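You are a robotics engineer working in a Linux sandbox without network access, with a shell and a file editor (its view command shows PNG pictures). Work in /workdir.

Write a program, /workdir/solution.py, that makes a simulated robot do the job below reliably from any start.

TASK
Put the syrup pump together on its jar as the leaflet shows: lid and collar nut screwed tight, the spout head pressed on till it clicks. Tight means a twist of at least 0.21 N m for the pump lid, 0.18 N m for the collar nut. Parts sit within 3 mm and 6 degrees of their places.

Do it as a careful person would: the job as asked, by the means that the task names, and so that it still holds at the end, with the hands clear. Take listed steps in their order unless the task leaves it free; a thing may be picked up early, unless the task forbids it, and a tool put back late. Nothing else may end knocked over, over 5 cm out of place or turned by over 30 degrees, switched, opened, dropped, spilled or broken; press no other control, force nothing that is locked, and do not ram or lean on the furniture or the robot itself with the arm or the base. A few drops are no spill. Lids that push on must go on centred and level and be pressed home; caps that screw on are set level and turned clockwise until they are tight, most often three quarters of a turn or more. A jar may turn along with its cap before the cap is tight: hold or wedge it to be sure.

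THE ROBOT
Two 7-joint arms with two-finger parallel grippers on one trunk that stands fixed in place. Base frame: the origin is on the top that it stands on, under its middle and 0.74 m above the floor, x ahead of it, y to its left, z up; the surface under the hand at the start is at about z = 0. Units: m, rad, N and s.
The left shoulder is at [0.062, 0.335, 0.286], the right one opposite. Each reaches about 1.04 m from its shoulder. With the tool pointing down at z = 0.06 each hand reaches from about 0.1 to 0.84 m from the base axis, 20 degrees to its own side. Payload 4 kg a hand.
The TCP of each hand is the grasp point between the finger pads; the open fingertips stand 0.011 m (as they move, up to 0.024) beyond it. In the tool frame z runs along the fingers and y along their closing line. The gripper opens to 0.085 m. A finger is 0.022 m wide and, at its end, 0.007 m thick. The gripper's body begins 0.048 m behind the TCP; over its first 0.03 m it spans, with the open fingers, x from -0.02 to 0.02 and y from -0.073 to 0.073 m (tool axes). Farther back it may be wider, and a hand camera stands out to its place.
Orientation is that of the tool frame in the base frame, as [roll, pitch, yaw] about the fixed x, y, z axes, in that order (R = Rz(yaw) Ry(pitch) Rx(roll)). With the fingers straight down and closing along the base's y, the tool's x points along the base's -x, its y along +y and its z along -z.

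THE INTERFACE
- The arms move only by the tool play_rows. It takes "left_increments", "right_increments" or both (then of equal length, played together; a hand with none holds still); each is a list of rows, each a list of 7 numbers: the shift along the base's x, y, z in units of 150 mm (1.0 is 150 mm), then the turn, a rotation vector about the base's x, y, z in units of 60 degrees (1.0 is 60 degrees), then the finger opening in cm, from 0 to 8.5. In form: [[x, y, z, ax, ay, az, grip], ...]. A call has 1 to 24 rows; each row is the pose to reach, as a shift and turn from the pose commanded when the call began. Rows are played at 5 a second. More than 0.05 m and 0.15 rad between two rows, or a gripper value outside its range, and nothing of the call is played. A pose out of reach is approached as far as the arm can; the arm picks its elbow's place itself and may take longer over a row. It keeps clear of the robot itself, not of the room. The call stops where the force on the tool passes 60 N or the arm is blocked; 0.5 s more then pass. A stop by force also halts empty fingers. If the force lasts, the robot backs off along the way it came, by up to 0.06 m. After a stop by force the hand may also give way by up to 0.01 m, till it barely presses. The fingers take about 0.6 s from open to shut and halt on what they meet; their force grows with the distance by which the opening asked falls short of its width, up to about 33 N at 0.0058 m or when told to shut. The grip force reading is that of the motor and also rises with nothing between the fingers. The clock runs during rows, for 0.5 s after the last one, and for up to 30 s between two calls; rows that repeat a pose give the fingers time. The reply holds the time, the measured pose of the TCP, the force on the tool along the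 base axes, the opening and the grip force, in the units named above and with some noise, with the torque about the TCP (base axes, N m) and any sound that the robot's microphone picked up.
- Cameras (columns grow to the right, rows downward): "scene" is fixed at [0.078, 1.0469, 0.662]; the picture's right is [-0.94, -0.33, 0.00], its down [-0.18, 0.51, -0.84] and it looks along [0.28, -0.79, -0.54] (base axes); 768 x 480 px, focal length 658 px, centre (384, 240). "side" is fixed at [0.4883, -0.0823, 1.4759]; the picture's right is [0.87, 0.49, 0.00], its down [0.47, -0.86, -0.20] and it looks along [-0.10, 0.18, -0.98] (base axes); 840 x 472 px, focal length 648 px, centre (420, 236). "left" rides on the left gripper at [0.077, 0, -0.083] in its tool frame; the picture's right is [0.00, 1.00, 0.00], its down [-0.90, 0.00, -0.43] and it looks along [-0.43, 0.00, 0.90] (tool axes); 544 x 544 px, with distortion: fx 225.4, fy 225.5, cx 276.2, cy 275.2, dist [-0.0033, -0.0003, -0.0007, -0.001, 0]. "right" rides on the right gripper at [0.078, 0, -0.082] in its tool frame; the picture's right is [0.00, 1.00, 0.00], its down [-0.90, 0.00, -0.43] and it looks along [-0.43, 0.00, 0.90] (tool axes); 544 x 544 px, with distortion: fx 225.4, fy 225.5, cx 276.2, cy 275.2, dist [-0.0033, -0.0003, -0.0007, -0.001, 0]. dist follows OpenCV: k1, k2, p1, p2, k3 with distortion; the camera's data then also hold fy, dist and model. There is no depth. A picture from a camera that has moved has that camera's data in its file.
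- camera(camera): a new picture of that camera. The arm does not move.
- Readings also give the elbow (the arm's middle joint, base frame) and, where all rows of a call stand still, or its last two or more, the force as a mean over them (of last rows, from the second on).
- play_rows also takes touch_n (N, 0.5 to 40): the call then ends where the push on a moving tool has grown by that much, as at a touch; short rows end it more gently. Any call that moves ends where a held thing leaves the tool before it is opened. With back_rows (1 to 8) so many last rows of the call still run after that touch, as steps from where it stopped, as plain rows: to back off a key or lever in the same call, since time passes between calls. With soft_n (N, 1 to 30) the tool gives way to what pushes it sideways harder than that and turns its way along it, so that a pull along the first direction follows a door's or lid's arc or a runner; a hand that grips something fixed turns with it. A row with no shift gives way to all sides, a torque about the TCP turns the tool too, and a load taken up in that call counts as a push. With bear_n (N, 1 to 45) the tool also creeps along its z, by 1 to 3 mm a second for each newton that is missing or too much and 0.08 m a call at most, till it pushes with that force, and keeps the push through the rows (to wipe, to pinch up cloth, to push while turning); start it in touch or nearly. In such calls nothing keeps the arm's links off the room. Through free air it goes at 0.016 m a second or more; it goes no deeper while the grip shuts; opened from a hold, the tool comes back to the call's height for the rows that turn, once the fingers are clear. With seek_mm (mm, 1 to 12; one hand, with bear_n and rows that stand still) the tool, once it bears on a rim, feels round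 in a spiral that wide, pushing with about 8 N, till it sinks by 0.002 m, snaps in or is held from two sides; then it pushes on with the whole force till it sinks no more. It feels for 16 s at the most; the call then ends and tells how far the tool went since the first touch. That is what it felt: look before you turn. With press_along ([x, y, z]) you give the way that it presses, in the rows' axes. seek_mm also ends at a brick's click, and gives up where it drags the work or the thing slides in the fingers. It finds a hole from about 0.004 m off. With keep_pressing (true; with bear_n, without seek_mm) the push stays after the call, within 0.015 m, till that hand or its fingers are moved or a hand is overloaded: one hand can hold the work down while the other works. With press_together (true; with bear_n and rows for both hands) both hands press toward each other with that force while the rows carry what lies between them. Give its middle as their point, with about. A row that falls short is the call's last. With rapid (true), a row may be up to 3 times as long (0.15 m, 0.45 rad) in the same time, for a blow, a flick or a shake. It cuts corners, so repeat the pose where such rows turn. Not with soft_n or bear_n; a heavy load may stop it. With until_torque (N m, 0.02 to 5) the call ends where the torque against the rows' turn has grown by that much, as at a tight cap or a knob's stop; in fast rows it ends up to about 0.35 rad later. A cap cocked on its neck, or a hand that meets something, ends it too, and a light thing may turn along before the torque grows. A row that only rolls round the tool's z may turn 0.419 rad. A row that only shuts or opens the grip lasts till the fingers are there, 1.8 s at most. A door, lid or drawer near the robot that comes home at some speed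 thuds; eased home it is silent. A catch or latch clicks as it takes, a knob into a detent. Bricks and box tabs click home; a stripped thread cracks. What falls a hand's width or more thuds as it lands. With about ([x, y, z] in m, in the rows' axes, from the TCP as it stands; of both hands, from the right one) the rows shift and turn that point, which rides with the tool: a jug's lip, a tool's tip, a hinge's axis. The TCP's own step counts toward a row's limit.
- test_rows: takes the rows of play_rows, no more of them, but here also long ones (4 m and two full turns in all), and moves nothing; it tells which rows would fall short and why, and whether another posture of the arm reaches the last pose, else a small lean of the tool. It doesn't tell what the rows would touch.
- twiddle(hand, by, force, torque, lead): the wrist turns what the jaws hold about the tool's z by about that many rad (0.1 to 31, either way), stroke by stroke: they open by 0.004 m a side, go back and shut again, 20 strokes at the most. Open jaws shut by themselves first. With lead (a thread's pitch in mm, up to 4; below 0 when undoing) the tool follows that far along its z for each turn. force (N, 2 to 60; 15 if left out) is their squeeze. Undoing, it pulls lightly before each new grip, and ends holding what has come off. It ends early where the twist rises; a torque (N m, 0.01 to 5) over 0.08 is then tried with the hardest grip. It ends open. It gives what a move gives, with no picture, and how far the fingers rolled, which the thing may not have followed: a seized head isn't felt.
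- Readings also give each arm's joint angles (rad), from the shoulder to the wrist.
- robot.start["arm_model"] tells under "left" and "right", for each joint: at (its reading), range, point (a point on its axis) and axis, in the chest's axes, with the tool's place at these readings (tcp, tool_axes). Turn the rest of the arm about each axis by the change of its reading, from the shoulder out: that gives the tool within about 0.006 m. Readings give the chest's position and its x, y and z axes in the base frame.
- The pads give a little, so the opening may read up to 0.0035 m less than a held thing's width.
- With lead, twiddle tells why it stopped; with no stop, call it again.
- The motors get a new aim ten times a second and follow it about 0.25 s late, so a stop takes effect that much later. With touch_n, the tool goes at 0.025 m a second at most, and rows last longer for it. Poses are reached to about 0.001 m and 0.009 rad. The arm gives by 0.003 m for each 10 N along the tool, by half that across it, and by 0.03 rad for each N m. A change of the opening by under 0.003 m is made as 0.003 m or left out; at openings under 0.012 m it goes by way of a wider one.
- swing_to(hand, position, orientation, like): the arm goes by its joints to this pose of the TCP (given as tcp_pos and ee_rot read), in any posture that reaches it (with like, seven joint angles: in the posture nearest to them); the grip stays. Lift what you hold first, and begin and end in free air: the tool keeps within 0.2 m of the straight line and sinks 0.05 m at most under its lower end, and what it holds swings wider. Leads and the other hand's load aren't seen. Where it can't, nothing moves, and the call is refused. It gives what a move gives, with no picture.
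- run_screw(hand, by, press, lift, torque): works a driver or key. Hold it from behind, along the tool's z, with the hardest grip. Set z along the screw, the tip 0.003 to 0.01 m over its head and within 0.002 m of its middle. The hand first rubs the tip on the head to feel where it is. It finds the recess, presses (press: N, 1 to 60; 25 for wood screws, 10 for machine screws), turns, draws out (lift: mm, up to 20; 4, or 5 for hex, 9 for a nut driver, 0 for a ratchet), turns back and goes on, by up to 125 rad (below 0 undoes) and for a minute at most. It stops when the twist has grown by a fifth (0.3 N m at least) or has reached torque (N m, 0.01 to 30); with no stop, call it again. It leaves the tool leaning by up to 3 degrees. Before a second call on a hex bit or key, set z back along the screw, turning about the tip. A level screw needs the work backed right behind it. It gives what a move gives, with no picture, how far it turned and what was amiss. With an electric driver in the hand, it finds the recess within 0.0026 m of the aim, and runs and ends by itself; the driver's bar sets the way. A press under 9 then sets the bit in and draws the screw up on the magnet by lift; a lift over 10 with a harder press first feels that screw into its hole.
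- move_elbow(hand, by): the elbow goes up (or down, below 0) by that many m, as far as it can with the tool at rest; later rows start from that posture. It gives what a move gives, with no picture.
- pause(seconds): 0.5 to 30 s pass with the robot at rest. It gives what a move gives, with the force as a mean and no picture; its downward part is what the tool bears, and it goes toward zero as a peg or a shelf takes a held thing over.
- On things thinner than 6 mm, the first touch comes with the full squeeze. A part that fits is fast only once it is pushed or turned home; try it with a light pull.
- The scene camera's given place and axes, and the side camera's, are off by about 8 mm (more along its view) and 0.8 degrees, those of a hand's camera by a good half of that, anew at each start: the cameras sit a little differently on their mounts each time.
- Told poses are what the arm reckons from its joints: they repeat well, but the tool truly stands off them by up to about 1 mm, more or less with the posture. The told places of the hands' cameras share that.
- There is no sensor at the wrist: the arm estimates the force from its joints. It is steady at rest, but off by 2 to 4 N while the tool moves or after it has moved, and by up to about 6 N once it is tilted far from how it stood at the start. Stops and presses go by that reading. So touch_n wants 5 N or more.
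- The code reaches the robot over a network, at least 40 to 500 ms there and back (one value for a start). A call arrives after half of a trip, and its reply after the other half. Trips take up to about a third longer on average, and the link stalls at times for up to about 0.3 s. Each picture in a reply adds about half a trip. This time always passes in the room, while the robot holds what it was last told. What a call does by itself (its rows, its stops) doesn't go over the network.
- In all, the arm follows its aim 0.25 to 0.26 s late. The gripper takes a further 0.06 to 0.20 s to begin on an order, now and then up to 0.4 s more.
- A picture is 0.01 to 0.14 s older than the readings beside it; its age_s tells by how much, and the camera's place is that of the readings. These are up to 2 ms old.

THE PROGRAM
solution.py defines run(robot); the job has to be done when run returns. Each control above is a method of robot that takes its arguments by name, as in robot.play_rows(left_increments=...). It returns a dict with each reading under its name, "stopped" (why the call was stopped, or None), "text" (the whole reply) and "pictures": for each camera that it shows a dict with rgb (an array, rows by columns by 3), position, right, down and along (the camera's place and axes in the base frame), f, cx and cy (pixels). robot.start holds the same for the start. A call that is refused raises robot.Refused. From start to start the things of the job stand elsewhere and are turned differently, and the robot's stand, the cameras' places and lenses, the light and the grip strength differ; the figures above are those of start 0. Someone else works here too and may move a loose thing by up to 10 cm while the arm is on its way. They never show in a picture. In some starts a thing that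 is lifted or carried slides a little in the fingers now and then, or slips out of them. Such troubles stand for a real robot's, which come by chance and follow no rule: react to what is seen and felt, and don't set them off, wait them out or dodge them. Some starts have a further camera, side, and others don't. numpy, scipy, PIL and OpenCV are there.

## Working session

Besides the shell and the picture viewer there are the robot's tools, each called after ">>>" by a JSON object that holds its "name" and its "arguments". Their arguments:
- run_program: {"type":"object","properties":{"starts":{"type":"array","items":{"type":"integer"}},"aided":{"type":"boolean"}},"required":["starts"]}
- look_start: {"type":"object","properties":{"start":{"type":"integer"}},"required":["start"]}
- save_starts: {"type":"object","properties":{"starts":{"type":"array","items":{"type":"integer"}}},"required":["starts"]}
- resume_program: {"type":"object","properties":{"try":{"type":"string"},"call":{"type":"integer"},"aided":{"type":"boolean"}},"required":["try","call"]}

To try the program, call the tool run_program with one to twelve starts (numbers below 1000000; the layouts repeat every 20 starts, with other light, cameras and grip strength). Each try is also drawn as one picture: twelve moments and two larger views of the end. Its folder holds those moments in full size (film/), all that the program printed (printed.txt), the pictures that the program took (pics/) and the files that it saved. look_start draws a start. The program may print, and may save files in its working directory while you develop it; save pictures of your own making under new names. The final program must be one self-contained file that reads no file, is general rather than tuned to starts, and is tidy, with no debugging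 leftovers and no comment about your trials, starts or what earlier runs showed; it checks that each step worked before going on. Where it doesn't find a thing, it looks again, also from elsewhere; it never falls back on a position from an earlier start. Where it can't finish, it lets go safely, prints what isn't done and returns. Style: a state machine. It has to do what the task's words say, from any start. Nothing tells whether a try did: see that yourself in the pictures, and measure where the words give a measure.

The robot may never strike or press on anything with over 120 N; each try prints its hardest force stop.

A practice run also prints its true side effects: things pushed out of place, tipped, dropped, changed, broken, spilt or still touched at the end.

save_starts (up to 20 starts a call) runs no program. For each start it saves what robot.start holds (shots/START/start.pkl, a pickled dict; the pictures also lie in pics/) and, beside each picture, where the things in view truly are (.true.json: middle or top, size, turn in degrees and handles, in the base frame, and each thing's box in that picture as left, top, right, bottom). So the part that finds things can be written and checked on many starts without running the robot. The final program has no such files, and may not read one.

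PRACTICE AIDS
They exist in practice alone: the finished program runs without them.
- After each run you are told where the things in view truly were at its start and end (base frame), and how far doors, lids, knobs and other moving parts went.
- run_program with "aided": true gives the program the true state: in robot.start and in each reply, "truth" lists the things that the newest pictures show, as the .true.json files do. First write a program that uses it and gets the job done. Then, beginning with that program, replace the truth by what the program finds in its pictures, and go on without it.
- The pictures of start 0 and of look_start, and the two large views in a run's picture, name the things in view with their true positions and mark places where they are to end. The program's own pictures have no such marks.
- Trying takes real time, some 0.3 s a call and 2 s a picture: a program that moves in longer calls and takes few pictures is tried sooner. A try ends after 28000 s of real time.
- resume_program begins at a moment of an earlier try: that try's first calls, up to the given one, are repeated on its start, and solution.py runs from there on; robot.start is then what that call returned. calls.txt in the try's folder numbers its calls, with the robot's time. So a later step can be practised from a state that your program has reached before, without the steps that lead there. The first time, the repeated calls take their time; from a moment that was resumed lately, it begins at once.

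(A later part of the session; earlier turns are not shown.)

```bash
cd /workdir && cat src/60_finding.py src/65_eyes.py
```

```text
# ----------------------------------------------------------------------------
# Finding things: where their colour shows in all views, which pose explains the edges there
# ----------------------------------------------------------------------------

CELL = 0.003
TOP_SIZE = np.array([1.25, 0.88])
LEVEL = np.eye(3)[:2]
HUNCH, LIKELY, SURE = 0.4, 0.6, 0.88


def top_grid(corners, cell):
    """Points on the top between two corners."""
    x, y = np.meshgrid(*[np.arange(low, high, cell) for low, high in np.transpose(corners)], indexing="ij")
    return np.stack([x, y, np.zeros_like(x)], axis=-1)


def wood_shade(views):
    """The usual shade of the top in these views."""
    spots = top_grid([(0.03, -0.36), (0.63, 0.42)], 0.018).reshape(-1, 3)
    samples = np.vstack([look_up(view.shades(), view.project(spots[view.sees(spots)])) for view in views])
    return np.median(samples[samples[:, 0] < np.percentile(samples[:, 0], 30) + 0.12], axis=0)


def top_corners(views):
    """Two opposite corners of the top: where a rectangle of its size, either way round, covers the most wood."""
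    grid = top_grid([(-0.4, -1.1), (1.4, 1.1)], 0.005)
    spots = grid.reshape(-1, 3)
    seen = np.array([view.sees(spots) / length(spots - view.eye) ** 2 for view in views])
    wood = np.array([look_up(view.tint("wood"), view.project(spots)) for view in views])
    vote = (seen * (wood - 0.4)).sum(axis=0).reshape(grid.shape[:2])
    options = []
    for size in (TOP_SIZE, TOP_SIZE[::-1]):
        cover = ndimage.uniform_filter(vote, np.rint(size / 0.005).astype(int), mode="constant")
        middle = grid[np.unravel_index(np.argmax(cover), cover.shape)][:2]
        options.append((cover.max(), np.array([middle - size / 2, middle + size / 2])))
    return max(options, key=score_of)[1]


def likeness(thing, pose, views, screens=(), step=0.0, count=0):
    """How well edges and colour bear the thing out (about 1 where it is), and its pose, at the best level shift."""
    offsets = (np.array(list(np.ndindex(2 * count + 1, 2 * count + 1))) - count) * step @ LEVEL
    centre, total, weight = transform(pose, thing.centre), np.zeros(len(offsets)), 200 if thing is LEAFLET else 10
    for view in views:
        points, pixels, normals = view.edges(thing.shapes, pose, screens)
        skin = transform(pose, thing.skin)
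        skin = view.project(skin[view.sees(skin, screens)])
        if len(points) < 6:
            continue
        moves = (view.project(centre + offsets) - view.project(centre))[:, None]
        blur = 2.0 ** np.clip(np.rint(np.log2(0.4 * step * view.focal[0] / length(centre - view.eye) + 0.5)), -0.5, 3)
        twice = np.column_stack([normals[:, 0] ** 2 - normals[:, 1] ** 2, 2 * normals[:, 0] * normals[:, 1]])
        sparse = slice(None, None, 1 + len(points) // 150)
        score = np.sum(look_up(view.grain(blur), pixels[sparse] + moves) * twice[sparse], axis=2).mean(axis=1)
        if len(skin):
            rim = cv2.convexHull(view.project(transform(pose, thing.body)).astype(np.float32))[:, 0]
            rim = np.vstack([rim + share * (np.roll(rim, 1, axis=0) - rim) for share in (0, 0.33, 0.67)])
            halo = rim + 0.1 * (rim - rim.mean(axis=0)) + 2 * unit(rim - rim.mean(axis=0))
            inside, outside = (look_up(view.tint(thing.colour), spots + moves).mean(axis=1) for spots in (skin, halo))
            score = (score + inside - 0.7 * outside) / 2
        total += len(points) * score
        weight += len(points)
    return total.max() / weight / thing.clarity, pose_of(offsets[np.argmax(total)]) @ pose


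def likely_spots(thing, views, world):
    """The places, best first, where a patch of the thing's colour and size shows from all sides."""
    grid = top_grid(world.top + [[0.015], [-0.015]], CELL)
    if RACK in world.poses and thing not in (JAR, LEAFLET):
        grid[(np.abs(transform(inverse(world.poses[RACK]), grid))[..., :2] < (0.11, 0.035)).all(axis=2), 2] = 0.008
    covers = [(other, pose) for other, pose in world.others(thing) if other is not RACK]
    if LID in world.stacked and thing is not JAR:
        grid[length(grid[..., :2] - world.poses[LID][:2, 3]) < LID.size, 2] = world.poses[LID][2, 3] + 0.0133
    level = grid + UP * {JAR.name: 0.11, LEAFLET.name: 0.06}.get(thing.name, min(thing.height / 2, 0.014))
    shown, seen = np.zeros(grid.shape[:2]), np.zeros(grid.shape[:2])
    for view in views:
        pixels = view.project(level).astype(np.float32)
        open_ = view.block(view.free.copy(), [transform(pose, hull) for other, pose in covers for hull in other.hulls])
        in_sight = np.isinf(np.where(grid[..., 2] > 0.05, look_up(view.free, pixels), look_up(open_, pixels)))
        weight = in_sight / length(level - view.eye) ** 2
        shown += weight * cv2.remap(view.tint(thing.colour), pixels, None, cv2.INTER_LINEAR)
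        seen += weight
    share = shown / (seen + 2)
    near, wide = (ndimage.uniform_filter(share, 1 + 2 * int(factor * thing.size / CELL), mode="nearest")
                  for factor in (0.7, 2.2))
    merit = near - 0.8 * wide
    if LEAFLET in world.poses and thing is not LEAFLET:
        merit[(np.abs(transform(inverse(world.poses[LEAFLET]), grid))[..., :2] < (0.21, 0.096)).all(axis=2)] = 0
    while merit.max() > 0.04:
        peak = np.unravel_index(np.argmax(merit), merit.shape)
        labels = ndimage.label((merit > 0.5 * merit[peak]) & (length(grid - grid[peak]) < 5 * thing.size))[0]
        patch = labels == labels[peak]
        yield np.r_[grid[patch].mean(axis=0)[:2], grid[peak][2]]
        merit[ndimage.distance_transform_edt(~patch) * CELL < 0.7 * thing.size] = 0


def nearest(views, point, screens=()):
    """The five views nearest to the point; those that show it come first."""
    return sorted(views, key=lambda view: length(view.eye - point) + (not view.sees(point[None], screens)[0]))[:5]


def settle(thing, pose, views, screens, sway):
    """Fit a thing that may be off by about sway: as it would rest and, unless it stands flat, also free to lean.

    Gives the score, which is about 1 where the thing is, and the pose.
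    """
    levelled, reach, finds = thing.levelled(pose), int(np.clip(sway / 0.004, 3, 10)), []
    floor = thing.lowest(pose) * (thing.lowest(pose) > 0.004)
    for loose in (False, True) if abs(pose[2, 2]) < 0.999 else (False,):
        guess = pose if loose else shift(z=floor - thing.lowest(levelled)) @ levelled
        rise, lean = (0.003, 0.08) if loose else (0.0003, 0.0003)
        ways = freedom([*sway * LEVEL, rise * UP], [*lean * LEVEL, 0.15 * UP])
        found, match = fit(thing.shapes, guess, views, ways, None, screens, (reach, reach, 3, 2, 2))
        doubt = loose * (0.04 + 18 * max(0, -thing.lowest(found)))
        finds.append((0.7 * (likeness(thing, found, views, screens)[0] + match) - doubt, found))
    return max(finds, key=score_of)


def examine(thing, spot, views, screens):
    """The scores and poses of the ways in which the thing may lie near a spot, where most of it is in sight."""
    views = nearest(views, spot + UP * min(thing.height / 2, 0.1), screens)
    step, trials = max(0.0015, thing.size / 5), []
    for rest in thing.rests + thing.leans:
        spread = np.sqrt(np.mean(length(transform(rest, thing.cloud - thing.centre)[:, :2]) ** 2))
        count = 1 if thing.round and abs(rest[2, 2]) > 0.999 else int(np.clip(np.pi * spread / step, 8, 40))
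        attitudes = [turn(z=2 * np.pi * i / count) @ rest for i in range(count)]
        sweep = [likeness(thing, thing.resting(attitude, spot), views[:3], (), step, 6) for attitude in attitudes]
        trials += sorted(sweep, key=score_of, reverse=True)[:3]
    best = max(trials, key=score_of)[0]
    finds = [settle(thing, pose, views, screens, 3 * step) for score, pose in trials if score > 0.7 * best]
    return [(score, pose) for score, pose in finds
            if max(view.sees(transform(pose, thing.cloud), screens).mean() for view in views) > 0.45 * (thing in STEPS)]


def windings(thing):
    """The turns about its own axis in which to try a thing; which way the spring's coils begin is not kept."""
    return np.arange(4 if thing is SPRING else 1) * np.pi / 2


def refind(thing, pose, views, screens, span=0.008):
    """The score and pose of a thing that should be within about span of the given pose."""
    views = nearest(views, transform(pose, thing.centre))
    guesses = [likeness(thing, pose @ turn(z=angle), views, screens, span / 8, 8)[1] for angle in windings(thing)]
    score, found = max((settle(thing, guess, views, screens, span / 2) for guess in [pose, *guesses]), key=score_of)
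    return score, found @ turn(z=yaw_of(inverse(found) @ pose) if thing is SPRING else 0)


def fit_held(part, view, inside):
    """Where the part sits in the tool's frame: as expected, unless the view shows that it slid or tipped."""
    x, y, z = view.tool[:3, :3].T
    expected, pivot = view.tool @ inside, transform(view.tool, (0, 0, 0.012))

    def attempt(drop, tip, looseness):
        ways = freedom([0.0007 * x, 0.0003 * y, 0.0007 * z, 0.003 * looseness * UP],
                       [0.003 * x, 0.04 * looseness * y, 0.003 * z, 0.03 * expected[:3, 2]])
        guess = pose_of(pivot - UP * drop) @ turn(*tip * y) @ pose_of(-pivot) @ expected
        pose, match = fit(part.shapes, guess, [view], ways, pivot, (), (5, 4, 3, 2, 2))
        rise, tipped = (transform(pose @ inverse(expected), pivot) - pivot)[2], lean_of(inverse(expected) @ pose)
        doubt = 0.07 * (looseness == 1) + max(50 * rise, -5 * rise) + min(0.2, 2.2 * tipped)
        return match + 0.5 * likeness(part, pose, [view])[0] - doubt, pose

    slid = [attempt(drop, tip, 1) for drop in (0, 0.003, 0.006, 0.009, 0.013, 0.017)
            for tip in (0, 0.12, -0.12, 0.3, -0.3, 0.5, -0.5)]
    return inverse(view.tool) @ max([attempt(0, 0, 0.15), *slid], key=score_of)[1]


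def bore_contrast(view, jar):
    """How much lighter the middle of the barrel's floor is than its rim, seen straight down the bore.

    The floor is dark; the ball lights up its middle, and the spring then its rim too.
    """
    offsets = 0.0007 * (np.array(list(np.ndindex(5, 5))) - 2) @ LEVEL
    rings = [transform(jar, offsets[:, None] + circle(*ring, 24)[0]) for ring in ((0.0053, 0.091), (0.0092, 0.088))]
    middle, rim = np.median(look_up(view.shades()[..., 2], view.project(np.array(rings))), axis=2)
    return (middle - rim)[np.argmin(rim)]


def label_bearing(views, jar):
    """The direction that the jar's dark label faces, or None as long as no end of it has been seen well."""
    out, votes = heading(np.arange(360) * DEGREE), np.zeros(360)
    for view in views:
        facing, light = np.sum(unit((view.eye - jar[:3, 3] - out * JAR.size)[:, :2]) * out[:, :2], axis=1), []
        for height in (0.027, 0.040, 0.079, 0.092):
            points = jar[:3, 3] + out * JAR.size + UP * height
            pixels = view.project(points)[None].astype(np.float32)
            seen = view.sees(points, [(LID, jar @ shift(z=LID.seat))]) & (facing > 0.3)
            light.append(np.where(seen, cv2.remap(view.shades()[..., 2], pixels, None, cv2.INTER_LINEAR)[0], np.nan))
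        darker = np.fmax(*np.clip([light[0] - light[1], light[3] - light[2]], 0, 0.7))
        votes += np.nan_to_num(darker / 0.35 - 1) * facing
    cover = ndimage.uniform_filter1d(votes, 103, mode="wrap") * 103
    best = np.argmax(cover)
    distinct = cover[best] - max(cover[best - 8], cover[(best + 8) % 360])
    return best * DEGREE if cover[best] > 8 and distinct > 3 else None


class Eyes:
    """Takes views with the hand cameras and keeps the world up to date with them.

    misses are finds that were not borne out, and hunches the spots where something missing may have shown.
    """

    def __init__(self, rig, world):
        self.rig, self.world = rig, world
        self.first = rig.robot.start["pictures"]
        self.told = {arm: inverse(arm.pose) @ camera_pose(self.first[arm.name]) for arm in rig.arms}
        self.mounts, self.woods = {}, {}
        self.misses, self.hunches = [], []

    def shoot(self, arm):
        """A picture, with the tool's pose and the bodies that cover the robot in it."""
        picture = self.rig.picture(arm)
        tool = camera_pose(picture) @ inverse(self.told[arm])
        covers = [transform(tool, hull) for hull in gripper_hulls(arm.opening)]
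        covers += [post.hull() for post in self.world.posts]
        for each in self.rig.arms:
            centres, radii = each.outline(each.joints[None])
            spheres = list(zip(centres[0], radii))
            covers += [centre + 0.85 * radius * SPHERE for centre, radius in spheres[:9 if each is arm else None]]
        return picture, tool, covers

    def develop(self, arm, shots):
        """Views from shots; the first ones of a camera also show where it sits and how it renders the wood."""
        if arm not in self.mounts:
            self.mounts[arm] = find_mount([self.first[arm.name]] + [shot[0] for shot in shots], self.told[arm])[0]
        views = []
        for picture, tool, covers in shots:
            view = View(picture, tool @ self.mounts[arm])
            view.block(view.free, covers)
            views.append(view)
        if arm not in self.woods:
            self.woods[arm] = wood_shade(views)
        for view, (_, tool, _) in zip(views, shots):
            view.wood, view.tool = self.woods[arm], tool
        return views

    def look(self, arm):
        return self.develop(arm, [self.shoot(arm)])[0]

    def sights(self, arm, tools, thing, held=()):
        """For each tool pose, how many points on the thing's edges the camera would see from there."""
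        view = View(self.first[arm.name], self.mounts[arm])
        view.block(view.free, gripper_hulls(arm.order or arm.opening))
        model, pose = self.model(thing), self.world.poses[thing]

        def sight(tool):
            screens = [(other, inverse(tool) @ place) for other, place in self.world.others(thing)]
            return len(view.edges(model.shapes, inverse(tool) @ pose, [*screens, *held])[0])
        return np.array([sight(tool) for tool in tools])

    def model(self, thing):
        return self.world.pump() if thing is JAR else thing

    def refind(self, thing, views):
        pose = self.world.poses[thing]
        return refind(self.model(thing), shift(z=-pose[2, 3] * (thing is JAR)) @ pose, views, self.world.others(thing))

    def is_there(self, thing, pose, views):
        """Whether the thing shows at that pose in the latest view that has much of it in sight."""
        model, screens = self.model(thing), self.world.others(thing)
        counts = [len(view.edges(model.shapes, pose, screens)[0]) for view in views]
        latest = [view for view, count in zip(views, counts) if count >= 0.4 * max(counts)][-1:]
        if thing is JAR:
            return fit(model.shapes, pose, latest, freedom(0.0003 * np.eye(3)), None, screens, (2,))[1] > 0.24
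        return likeness(model, pose, latest, screens)[0] > 0.8 * LIKELY

    def lies_otherwise(self, part, views):
        """Whether a close look shows a loose part in another attitude than was thought; if so, that is noted."""
        pose = self.world.poses[part]
        spot = np.r_[transform(pose, part.centre)[:2], max(0, part.lowest(pose))]
        finds = [self.discount(part, find) for find in examine(part, spot, views, self.world.others(part))]
        score, other = max(finds, key=score_of, default=(0, pose))
        turned = length(gap(pose, other)[1]) if part is SPOUT else lean_of(inverse(pose) @ other)
        alike = part is BALL or turned < 0.25 or part is SPRING and turned > np.pi - 0.25
        if alike or score < max(LIKELY, self.discount(part, self.refind(part, views))[0] + 0.03):
            return False
        self.world.put(part, other)
        return True

    def find_on_pump(self, part, height, views):
        """The score of a part on the pump and its pose in the jar's frame: at the expected height, or higher."""
        jar, screens = self.world.poses[JAR], self.world.others(part)

        def tints(pose):
            skin = transform(pose, part.skin)
            shown = [look_up(view.tint(part.colour), view.project(skin[view.sees(skin, screens)])) for view in views]
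            return np.concatenate([[0], *shown])

        spins = [jar @ shift(z=height) @ turn(z=spin * DEGREE) for spin in range(0, 360 if part is SPOUT else 1, 3)]
        merits = ndimage.gaussian_filter1d([np.sum(tints(pose) - 0.5) for pose in spins], 1, mode="wrap")
        guess = spins[np.argmax(merits)]
        ways = freedom([*0.0007 * LEVEL, 0.002 * UP], [*0.03 * LEVEL, 0.06 * UP])
        finds = []
        for rise in (0, 0.004, 0.008, 0.013, 0.02, 0.03, 0.045, 0.06):
            pose, match = fit(part.shapes, guess @ shift(z=rise), views, ways, None, screens, (4, 4, 3, 2, 2))
            vivid = 0.7 * (tints(pose).mean() - 0.45) if part.colour in ("blue", "yellow", "red") else 0
            finds.append((1.6 * match + vivid - 0.15 * (rise > 0), inverse(jar) @ pose))
        return max(finds, key=score_of)

    def discount(self, thing, find, unusual=0.0):
        """A find counts for less each time that it was not borne out, and by unusual if the thing is overturned."""
        score, pose = find
        missed = sum(other is thing and length(place[:3, 3] - pose[:3, 3]) < 0.015 and place[:3, 2] @ pose[:3, 2] > 0.5
                     for other, place in self.misses)
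        return score - 0.12 * missed - unusual * (abs(pose - thing.rests[0])[2, 2] > 0.25), pose

    def finds(self, thing, views):
        """Lists of scores and poses, one for each place where the thing may be; the likeliest places come first."""
        world, screens = self.world, self.world.others(thing)
        if thing in world.poses:
            yield [self.refind(thing, views)]
        if thing is PLUNGER and RACK in world.poses:
            score, pose = refind(thing, world.poses[RACK] @ RACK_SOCKET, views, screens, 0.002)
            yield [(1.3 * score, pose)]
        if JAR in world.poses and thing is world.next_part() and thing not in IN_BORE:
            jar = world.poses[JAR]
            score, place = self.find_on_pump(thing, thing.landing, nearest(views, jar[:3, 3] + UP * thing.landing))
            yield [(score, jar @ place)]
        spots = list(islice(likely_spots(thing, views, world), 5))
        if thing is LEAFLET:
            spots[2:2] = [spot + 0.12 * heading(angle) for spot in spots[:2] for angle in np.arange(4) * np.pi / 2]
        for spot in spots:
            finds = examine(self.model(thing), spot, views, screens)
            if thing is LEAFLET:
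                best = sorted(finds, key=score_of)[-1:]
                finds = [refind(thing, pose, views, screens, 0.09) for score, pose in best if score > LIKELY / 2]
            yield [(score, pose) for score, pose in finds if world.has_room_for(thing, pose)]

    def update(self, views, keep=False):
        """Search for what is not known; unless told to keep it, see that the rest is still in its place."""
        world, self.hunches = self.world, []
        if world.top is None:
            world.top = top_corners(views)
        for thing in THINGS:
            if thing in world.stacked or keep and thing in world.poses:
                continue
            best = []
            for finds in filter(None, self.finds(thing, views)):
                best.append(max((self.discount(thing, find, 0.06) for find in finds), key=score_of))
                if best[-1][0] > SURE and thing is not LEAFLET:
                    break
            best.sort(key=score_of, reverse=True)
            if best and best[0][0] > LIKELY:
                world.put(thing, best[0][1])
            elif thing not in (RACK, LEAFLET):
                world.take(thing)
                self.hunches += [transform(pose, thing.centre) for score, pose in best[:3] if score > HUNCH]
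        if LEAFLET in world.poses:
            world.place_wall()
```

```bash
cd /workdir && cat src/20_parts.py; cat dev/ed.py dev/replay.py dev/plain.py
```

```text
# ----------------------------------------------------------------------------
# The things of the job. A thing's frame has its origin in the middle of its foot, z up as it is built in.
# Dimensions in this table are in mm and degrees.
# ----------------------------------------------------------------------------

class Thing:
    """Something to find and keep clear of.

    Its first shape is its main body, which has the colour and is twice size wide.
    rests are the ways in which it can lie, as roll and pitch, the most upright first;
    leans are the pitches at which it may lean on something.
    clarity is the share of its edges and colour that a picture can show: polished steel shows little.
    """

    def __init__(self, name, colour, size, shapes, rests=((0, 0),), leans=(), solids=(), clarity=0.72):
        self.name, self.colour, self.size, self.shapes, self.clarity = name, colour, size / 1000, shapes, clarity
        self.rests = [turn(y=pitch * DEGREE) @ turn(x=roll * DEGREE) for roll, pitch in rests]
        self.leans = [turn(y=pitch * DEGREE) for pitch in leans]
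        self.solids = solids or [solid for shape in shapes for solid in shape.solids]
        self.hulls = [hull for shape in shapes for hull in shape.hulls]
        self.corners, self.cloud = np.vstack(self.hulls), np.vstack([shape.skin for shape in shapes])
        coloured = [shapes[0], *[shape for shape in shapes[1:] if isinstance(shape, Wire)]]
        self.skin = np.vstack([shape.skin for shape in coloured])
        self.body = np.vstack([hull for shape in coloured for hull in shape.hulls])
        self.round = all(isinstance(shape, (Lathe, Globe)) for shape in shapes)
        self.spins = self.round or len(shapes) == 1
        self.centre = shapes[0].skin.mean(axis=0) * (UP if self.spins else 1)
        self.height, self.reach = self.corners[:, 2].max(), length(self.corners - self.centre).max()

    def resting(self, attitude, spot):
        """The pose in which it rests in that attitude, with its centre over the spot."""
        return pose_of(spot - transform(attitude, self.centre) * (1, 1, 0) - UP * self.lowest(attitude)) @ attitude

    def levelled(self, pose):
        """The pose turned about its centre into the nearest of the ways in which it can lie."""
        up, ups = pose[2, :3], np.array([rest[2, :3] for rest in self.rests])
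        if self.spins:
            ups[:, :2] = np.outer(length(ups[:, :2]), unit(up[:2] + 1e-9))
        nearest_up = ups[np.argmax(ups @ up)]
        rotation = unit(np.cross(nearest_up, up)) * np.arccos(min(1, nearest_up @ up))
        return pose @ pose_of(self.centre) @ turn(*rotation) @ pose_of(-self.centre)

    def stays(self, pose):
        """Whether it keeps that attitude on the top when let go."""
        return length(gap(pose, self.levelled(pose))[1]) < 0.01

    def lowest(self, pose):
        return transform(pose, self.corners)[:, 2].min()


class Grip:
    """A place to pinch: so wide, at that height on the z of a frame in the part, and so far aside from it."""

    def __init__(self, width, height, aside=0, frame=np.eye(4)):
        self.width, self.aside, self.frame = width / 1000, aside / 1000, frame @ shift(z=height / 1000)


class Part(Thing):
    """A part of the pump.

    grips are the places to pinch it on its axis, the best first; odd_grips serve only to turn it over.
    From a lean of topple it still drops back onto its foot. The heights of its foot over the top are:
    release, the highest at which to let go; landing, where it comes to rest; seat, when it is home.
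    turns is how often it goes round on its thread from landing to seat.
    """

    def __init__(self, *looks, grips, release, seat, landing=None, turns=0, odd_grips=(), topple=20, **more):
        super().__init__(*looks, **more)
        self.grips, self.odd_grips = [Grip(*grip) for grip in grips], [Grip(*grip) for grip in odd_grips]
        self.release, self.seat, self.landing = release / 1000, seat / 1000, (landing or seat) / 1000
        self.thread, self.topple = 2 * np.pi * turns, topple * DEGREE


def spring_course():
    turns = np.linspace(0, 9, 217)
    return heading(2 * np.pi * turns) * 9.2 + UP * np.interp(turns, (0, 1, 8, 9), (1.1, 2.4, 42.6, 43.9))[:, None]


def peg(x, radius, top, bore=0):
    return Lathe([(radius, 8), (radius, top), (bore, top), (bore, 8)], shift(x / 1000))


def on_sheet(x, up):
    """A point of the leaflet's sloping sheet, which faces -y."""
    return x, up * np.cos(60 * DEGREE) - 96, up * np.sin(60 * DEGREE) + 1


JAR = Thing("syrup jar", "grey", 54,
            [Lathe([(0, 0), (65, 0), (66, 12), (54, 18), (54, 115), (52.5, 115), (52.5, 8), (0, 8)])], clarity=0.62)
RACK = Thing("drain rack", "green", 35,
             [*[Panel([(-110, -35, z), (110, -35, z), (110, 35, z), (-110, 35, z)]) for z in (8, 0)],
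              peg(85, 12, 54, 6), peg(25, 15, 20, 11.5), peg(-30, 7, 22), peg(-85, 9, 20, 5)])
RACK_SOCKET = shift(0.025, 0, 0.008)
LEAFLET = Thing("leaflet", "white", 100,
                [Panel([on_sheet(-210, 0), on_sheet(210, 0), on_sheet(210, 305), on_sheet(-210, 305)]),
                 Lines([(on_sheet(x, 9), on_sheet(x, 272)) for x in (-101.5, 0, 101.5)]
                       + [(on_sheet(-203, up), on_sheet(203, up)) for up in (96.5, 184.5, 272)])], clarity=0.5)
LEAFLET.solids.append(Box(np.eye(4), (-0.21, 0.045, 0), (0.21, 0.1, 0.24)))

LID = Part("pump lid", "grey", 58,
           [Lathe([(57, 0), (58, 13.3), (25.8, 13.3), (25.8, 27.3), (18.1, 27.3), (18.1, 43.3),
                   (15.2, 43.3), (15.2, 11), (55, 11), (55, 0)])],
           rests=[(0, 0), (0, 143), (0, 180)], leans=(12, 30, 55, 80, 115), clarity=0.82,
           grips=[(51.6, 21), (36.2, 36)],
           odd_grips=[(2.5, height, aside) for height in (4, 0) for aside in (56.2, -56.2)],
           topple=60, release=113, landing=111, seat=105, turns=1.5)
LID.solids[:1] = Cylinder(np.eye(4), 0.0575, 0, 0.011, bore=0.055), Cylinder(np.eye(4), 0.058, 0.011, 0.0133)
BARREL = Part("pump barrel", "white", 15,
              [Lathe([(5, 0), (5, 53.3), (14.1, 63.7), (14.1, 130.3), (18.1, 130.3), (18.1, 139),
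                      (12.2, 139), (11, 136), (11, 68), (3, 68), (3, 0)])],
              rests=[(0, 86.6), (0, 180)], grips=[(28.2, 112), (28.2, 96), (28.2, 80)], release=72, seat=18)
BALL = Part("valve ball", "grey", 6, [Globe(7)], clarity=0.52, grips=[(14, 7)], release=163, seat=84)
SPRING = Part("pump spring", "grey", 10, [Wire(spring_course(), 0.9)], solids=[Cylinder(np.eye(4), 0.0101, 0, 0.045)],
              rests=[(0, 0), (0, 90)], leans=(55,), clarity=0.56,
              grips=[(20.2, 36), (20.2, 26)], release=146, seat=86)
PLUNGER = Part("pump plunger", "black", 9,
               [Lathe([(0, 0), (10.3, 0), (10.3, 15.5), (0, 15.5)]),
                Lathe([(5, 15.5), (5, 89), (3.4, 92.3), (0, 92.3), (0, 15.5)])],
               rests=[(0, 0), (0, 94)], leans=(30, 65), clarity=0.37,
               grips=[(10, 78), (10, 60)], release=135, seat=131)
BUSH = Part("guide bush", "blue", 15,
            [Lathe([(9.4, 0), (10.3, 1.5), (10.3, 8.1), (16.9, 8.1), (16.9, 11.3), (8.9, 11.3), (8.9, 25),
                    (5.4, 25.3), (5.4, 1.5), (6.6, 0)])],
            rests=[(0, 0), (0, 51), (0, 120), (0, 180)],
            grips=[(17.8, 19), (33.8, 9.7), (20.6, 1.5)], release=151, seat=149)
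NUT = Part("collar nut", "black", 25,
           [Lathe([(25.3, 0), (25.3, 27.3), (9.9, 27.3), (9.9, 23.4), (20.5, 23.4), (20.5, 0)])],
           rests=[(0, 0), (0, 90), (0, 180)], leans=(25,), grips=[(50.6, 22), (50.6, 12), (50.6, 25.5)],
           release=147, landing=145.2, seat=136.3, turns=3)
RING = Part("portion ring", "yellow", 12, [Lathe([(11.8, 0), (11.8, 16.2), (5.4, 16.2), (5.4, 1.5), (6.6, 0)])],
            rests=[(0, 0), (0, 90), (0, 180)], grips=[(23.6, 8)], release=200, seat=174)
SPOUT = Part("spout head", "red", 19,
             [Lathe([(16.5, 0), (18.9, 2.2), (18.9, 21.8), (16, 26.3), (0, 26.3), (0, 13), (5, 13), (5, 2), (7, 0)]),
              Wire([(19, 0, 17.2), (71, 0, 16.8), (78.6, 0, 8)], 4.9)],
             rests=[(0, 0), (90, 10), (-90, 10), (180, 0)], grips=[(37.8, 15)],
             odd_grips=[(9.8, along, 0, shift(z=0.017) @ turn(y=np.pi / 2)) for along in (36, 48)],
             topple=30, release=221, landing=219, seat=210)

STEPS = [LID, BARREL, BALL, SPRING, PLUNGER, BUSH, NUT, RING, SPOUT]
DRIVEN, IN_BORE = (LID, NUT, SPOUT), (BALL, SPRING)
THINGS = [JAR, LEAFLET, LID, RACK, NUT, BARREL, SPOUT, BUSH, RING, PLUNGER, SPRING, BALL]


class World:
    """Where things are thought to be. stacked holds the parts on the jar, each with its pose on it."""

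    FAR = 0.14

    def __init__(self, arms):
        self.poses, self.stacked = {}, {}
        self.posts = [Cylinder(pose_of(arm.base), 0.05, 0, 0.30) for arm in arms] + [
            Cylinder(np.eye(4), 0.055, 0, 0.1), Box(np.eye(4), (-0.1, -0.04, 0.07), (0.085, 0.04, 0.115)),
            Cylinder(shift(z=0.1) @ turn(y=-15 * DEGREE), 0.03, 0, 1.0)]
        self.top = None
        self.walls = [(np.array([1, 0, 0]), 0.6), (np.array([0, -1, 0]), 0.45)]

    def put(self, thing, pose):
        self.poses[thing] = pose
        if thing is JAR:
            self.poses.update({part: pose @ place for part, place in self.stacked.items()})

    def take(self, thing):
        self.poses.pop(thing, None)
        self.stacked.pop(thing, None)

    def stack(self, part, place):
        self.stacked[part] = place
        self.put(JAR, self.poses[JAR])

    def next_part(self):
        """The first part that is not on the jar, or None."""
        return next((part for part in STEPS if part not in self.stacked), None)

    def pump(self):
        """The jar with the turned parts that show on it, as one thing."""
        shapes = [Lathe(shape.outline, place) for part, place in self.stacked.items()
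                  for shape in part.shapes if isinstance(shape, Lathe)]
        return Thing(JAR.name, JAR.colour, 1000 * JAR.size, JAR.shapes + shapes, clarity=JAR.clarity)

    def others(self, thing):
        """The things that may stand in front of it, with their poses."""
        own = [thing, *self.stacked] if thing is JAR else [thing]
        return [(other, pose) for other, pose in self.poses.items() if other not in own]

    def place_wall(self):
        """The room's wall runs along that long edge of the top which the leaflet stands nearer to."""
        across = np.eye(3)[np.argmin(self.top[1] - self.top[0])]
        normal = across * np.sign((self.poses[LEAFLET][:2, 3] - self.top.mean(axis=0)) @ across[:2])
        self.walls = [(normal, (self.top @ normal[:2]).max() - 0.01)]

    def has_room_for(self, thing, pose):
        """Whether the thing can be there: on the top, and for a part not inside anything else."""
        centre, margin = transform(pose, thing.centre)[:2], 0.03 * (thing in STEPS)
        if (centre < self.top[0] + margin).any() or (centre > self.top[1] - margin).any():
            return False
        inside = [solid.distance(transform(inverse(place) @ pose, thing.cloud)) < -0.003
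                  for other, place in self.others(thing) for solid in other.solids]
        return thing not in STEPS or np.mean(np.any(inside, axis=0)) < 0.08

    def distance(self, points, skip=(), top=True):
        """How far each point is from the nearest thing, up to FAR."""
        flat = points.reshape(-1, 3)
        room = np.min([*[post.distance(flat) for post in self.posts],
                       *[limit - flat @ normal for normal, limit in self.walls]], axis=0)
        room = np.minimum(room, np.minimum(flat[:, 2], self.FAR) if top else self.FAR)
        for thing, pose in self.poses.items():
            near = np.flatnonzero(length(flat - transform(pose, thing.centre)) < thing.reach + np.maximum(room, 0))
            if thing not in skip and len(near):
                local = transform(inverse(pose), flat[near])
                room[near] = np.min([room[near], *[solid.distance(local) for solid in thing.solids]], axis=0)
        return room.reshape(points.shape[:-1])
def sub(path, old, new):
    path='/workdir/'+path; s=open(path).read(); assert s.count(old)==1, (path, old[:60], s.count(old)); open(path,'w').write(s.replace(old,new))
def block(path, start, end, new):
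    path='/workdir/'+path; s=open(path).read(); a=s.index(start); b=s.index(end,a) if end else len(s); open(path,'w').write(s[:a]+new+s[b:])
"""Replay a plain run offline: the kinematic mock moves, and the run's own pictures are handed out in turn."""
exec(open('/workdir/dev/vis.py').read()); exec(open('/workdir/dev/plain.py').read()); exec(open('/workdir/dev/mock.py').read())
class Stop(Exception): pass
def replay_job(run,last):
    n=int(run.split('start')[1]); logged=sorted(glob.glob(f'/workdir/runs/*_start{n}/log.pkl'))[0].split('/')[3]
    m=Mock(*layout_of_run(logged)); job=Job(m); m.job=job; F=plain(run); todo=sorted(F); m.log=[]
    def camera(camera):
        c=todo.pop(0); r=m.reply(); assert camera in F[c],(camera,F[c]); r['pictures']={camera:plain_pic(F[c])}
        tool=camera_pose(r['pictures'][camera])@inverse(job.eyes.told[job.rig.arms[camera=='right']])
        print('  picture',c,'mock call',m.calls,'off',[round(float(length(v)),4) for v in gap(tool,m.T[camera])]); return r
    m.camera=camera; rows=m.play_rows
    def play_rows(**kw):
        q=dict(m.q); r=rows(**kw); m.log.append((m.calls,kw,q,dict(m.q)))
        if m.calls>=last: raise Stop
        return r
    m.play_rows=play_rows
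    return m,job
"""Offline eyes for a plain run's pictures; joints are guessed by IK, the start is taken from shots/ or a logged run."""
import json
from plain_pics import plain
def plain_pic(f):
    p=json.load(open(f[:-4]+'.json')); p['rgb']=cv2.imread(f)[...,::-1].copy(); return p
def plain_eyes(run):
    n=int(run.split('start')[1]); logs=sorted(glob.glob(f'/workdir/runs/*_start{n}/log.pkl'))
    st=pickle.load(open(logs[0],'rb'))[0]['reply'] if logs else pickle.load(open(f'/workdir/shots/{n}/start.pkl','rb'))
    rig=FakeRig.__new__(FakeRig); rig.robot=type('R',(),dict(start=st))(); rig.arms=[Arm(k,st) for k in ('left','right')]
    world=World(rig.arms); eyes=Eyes(rig,world); F=plain(run)
    def shot(call,opening=0.085):
        arm=rig.arms['right' in F[call]]; pic=plain_pic(F[call]); rig.p=dict(pic=pic)
        arm.pose=camera_pose(pic)@inverse(eyes.told[arm]); q,g=arm.postures(arm.pose[None])
        if g.any(): arm.joints=q[g][0]
        arm.opening=opening; return arm,eyes.shoot(arm)
    def looks(calls,opening=0.085):
        S=[shot(c,opening) for c in calls]; V=[]
        for a in rig.arms[::-1]:
            mine=[s for b,s in S if b is a]
            if mine:
                W=eyes.develop(a,mine)
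                for v,s in zip(W,mine): v.rgb=s[0]['rgb']
                V+=W
        return V
    return sorted(F),eyes,looks
```

```bash
cd /workdir && ls runs/018_start143 && sed -n 25,60p runs/018_start143/calls.txt | cut -c1-260 && cat runs/018_start143/printed.txt; cat dev/t_carry.py; cat dev/t_ik3.py | head -40
```

```text
calls.txt
film
film.png
pics
printed.txt
solution.py
25 54.6 s play_rows
26 59.1 s play_rows
27 59.9 s play_rows
28 60.0 s camera
29 61.9 s play_rows
30 62.7 s play_rows
31 62.8 s camera
32 64.0 s play_rows
33 65.8 s play_rows
34 67.9 s play_rows
35 68.9 s play_rows
36 75.0 s play_rows
37 77.8 s play_rows
38 80.5 s play_rows
39 81.9 s swing_to
40 84.3 s play_rows
41 85.9 s swing_to
42 91.3 s play_rows
43 93.3 s play_rows
44 94.2 s play_rows
45 95.5 s play_rows
46 96.7 s play_rows
47 98.6 s play_rows
48 106.6 s swing_to
49 107.4 s play_rows
50 108.2 s play_rows
51 108.2 s camera
52 111.5 s play_rows
53 112.2 s play_rows
54 112.3 s camera
55 115.5 s play_rows
56 116.3 s play_rows
57 116.4 s camera
58 119.7 s play_rows
59 120.5 s play_rows
60 120.5 s camera
align: a move ended early: stopped in row 21 (right hand): the arm was blocked (upper arm on something outside); the commanded pose is now the measured one
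recover: a move ended early: stopped in row 2 (right hand): the arm was blocked (upper arm on something outside); the commanded pose is now the measured one
recover: a move ended early: stopped (right hand): the arm was blocked (upper arm on something outside); the commanded pose is now the measured one
recover: a move ended early: stopped (right hand): the arm was blocked (upper arm on something outside); the commanded pose is now the measured one
approach: the pump lid is not where it was
choose: no hand can take the pump lid as it lies
approach: the pump lid is not where it was
choose: no hand can take the pump lid as it lies
approach: the pump lid is not where it was
not done: pump lid, pump barrel, valve ball, pump spring, pump plunger, guide bush, collar nut, portion ring, spout head
exec(open('/workdir/dev/vis.py').read()); exec(open('/workdir/dev/mock.py').read())
for a in sys.argv[1:]:
    m,job=mock_job(*(layout(int(a)) if a.isdigit() else layout_of_run(a))); t0=time.time()
    P=job.planner; travel=P.travel; out=[]
    def tr(arm,goal,*a_,**k):
        n=len(m.carry); sw=m.loaded_swings; loaded=len(arm.load); q0=arm.joints.copy(); T0=arm.aim
        why=''
        if loaded:
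            then=(a_[0] if a_ else k.get('then',()))
            onward = [pose for start, end in zip([goal, *then], then) for pose in between(start, end, 3)]
            po,go=arm.postures(np.array([goal,*then][-1:]),SWIVELS); bear=1+P.strain(arm,po[go]).min(initial=np.inf)
            for paths,_ in P.low_ways(arm,goal):
                track,good=P.follow(arm,arm.joints[None],np.array([[*paths[0],*onward]]))
                why+=f' [{"ok" if good[0] else "no"} s{P.strain(arm,track[:,-1])[0]:.1f} c{P.arm_clearance(arm,track[0]).min():.3f}]'
            why=f'bear {bear:.1f} q {q0.round(1)}'+why
        travel(arm,goal,*a_,**k)
        if loaded:
            c=np.array(m.carry[n:] or [0]); out.append((m.tag,job.plan.part.name,len(c),c.max(),c.mean(),m.loaded_swings-sw,length(gap(T0,goal)[0]),length(gap(T0,goal)[1]),q0[6],arm.joints[6],why))
    P.travel=tr
    job.run()
    c=np.array(m.carry)
    print(a,f'clock {m.clock:.0f} cpu {time.time()-t0:.0f} rows {len(c)} mean {c.mean():.3f} sum {c.sum():.1f} over .26: {(c>.26).sum()} lsw {m.loaded_swings}',m.worst,m.worst_arm,flush=True)
    for o in out:
        if o[3]>0.28 or o[5] or o[2]>26 or o[0].startswith('set') and o[3]>0.12: print('     %s (%s) rows %d max %.2f mean %.2f swing %d dist %.2f rot %.2f q7 %.1f -> %.1f'%o[:-1],o[-1]*int(o[3]>0.27 or o[5]),flush=True)
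exec(open('/workdir/dev/vis.py').read())
out=[]
for d in sorted(x for a in sys.argv[1:] for x in glob.glob(f'/workdir/runs/{a}*/log.pkl')):
    L=pickle.load(open(d,'rb')); A={n:Arm(n,L[0]['reply']) for n in ('left','right')}; last=L[0]['reply']
    for e in L[1:]:
        r=e['reply']
        if e['call']=='play_rows' and len(e['args'])==1 and not r['stopped']:
            k,rows=list(e['args'].items())[0]; n=k.split('_')[0]; a=A[n]
            if len(rows)>3:
                q=np.array(last[n+'_joint angles']); T0=a.forward(q[None])[0][0]; Q=[q]
                for row in np.array(rows):
                    q=a.solve(q[None],moved(T0,row[:3]*0.15,row[3:6]*np.pi/3)[None],5)[0][0]; Q.append(q)
                Q=np.array(Q); real=np.array(r[n+'_joint angles'])
                out.append((length(np.diff(a.forward(np.array([q,real]))[1][:,3],axis=0))[0],np.abs(Q[:,5]).min(),np.abs(np.diff(Q,axis=0)).max(),Q[0,5]*Q[-1,5]<0,d.split('/')[3],e['n'],e['tag']))
        if 'clock' in r: last=r
    del L
E=np.array([o[:4] for o in out],float)
for lo,hi in ((0,.05),(.05,.1),(.1,.15),(.15,.2),(.2,.3),(.3,.4),(.4,.6),(.6,9)):
    k=(E[:,1]>=lo)&(E[:,1]<hi)
    if k.any(): print(lo,hi,k.sum(),'flips',E[k,3].sum(),'elbow err mm median %.0f p90 %.0f max %.0f'%tuple(1000*np.percentile(E[k,0],(50,90,100))))
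for o in sorted(out,reverse=True)[:15]: print('%.3f q6 %.2f step %.2f'%o[:3],o[3:])
```

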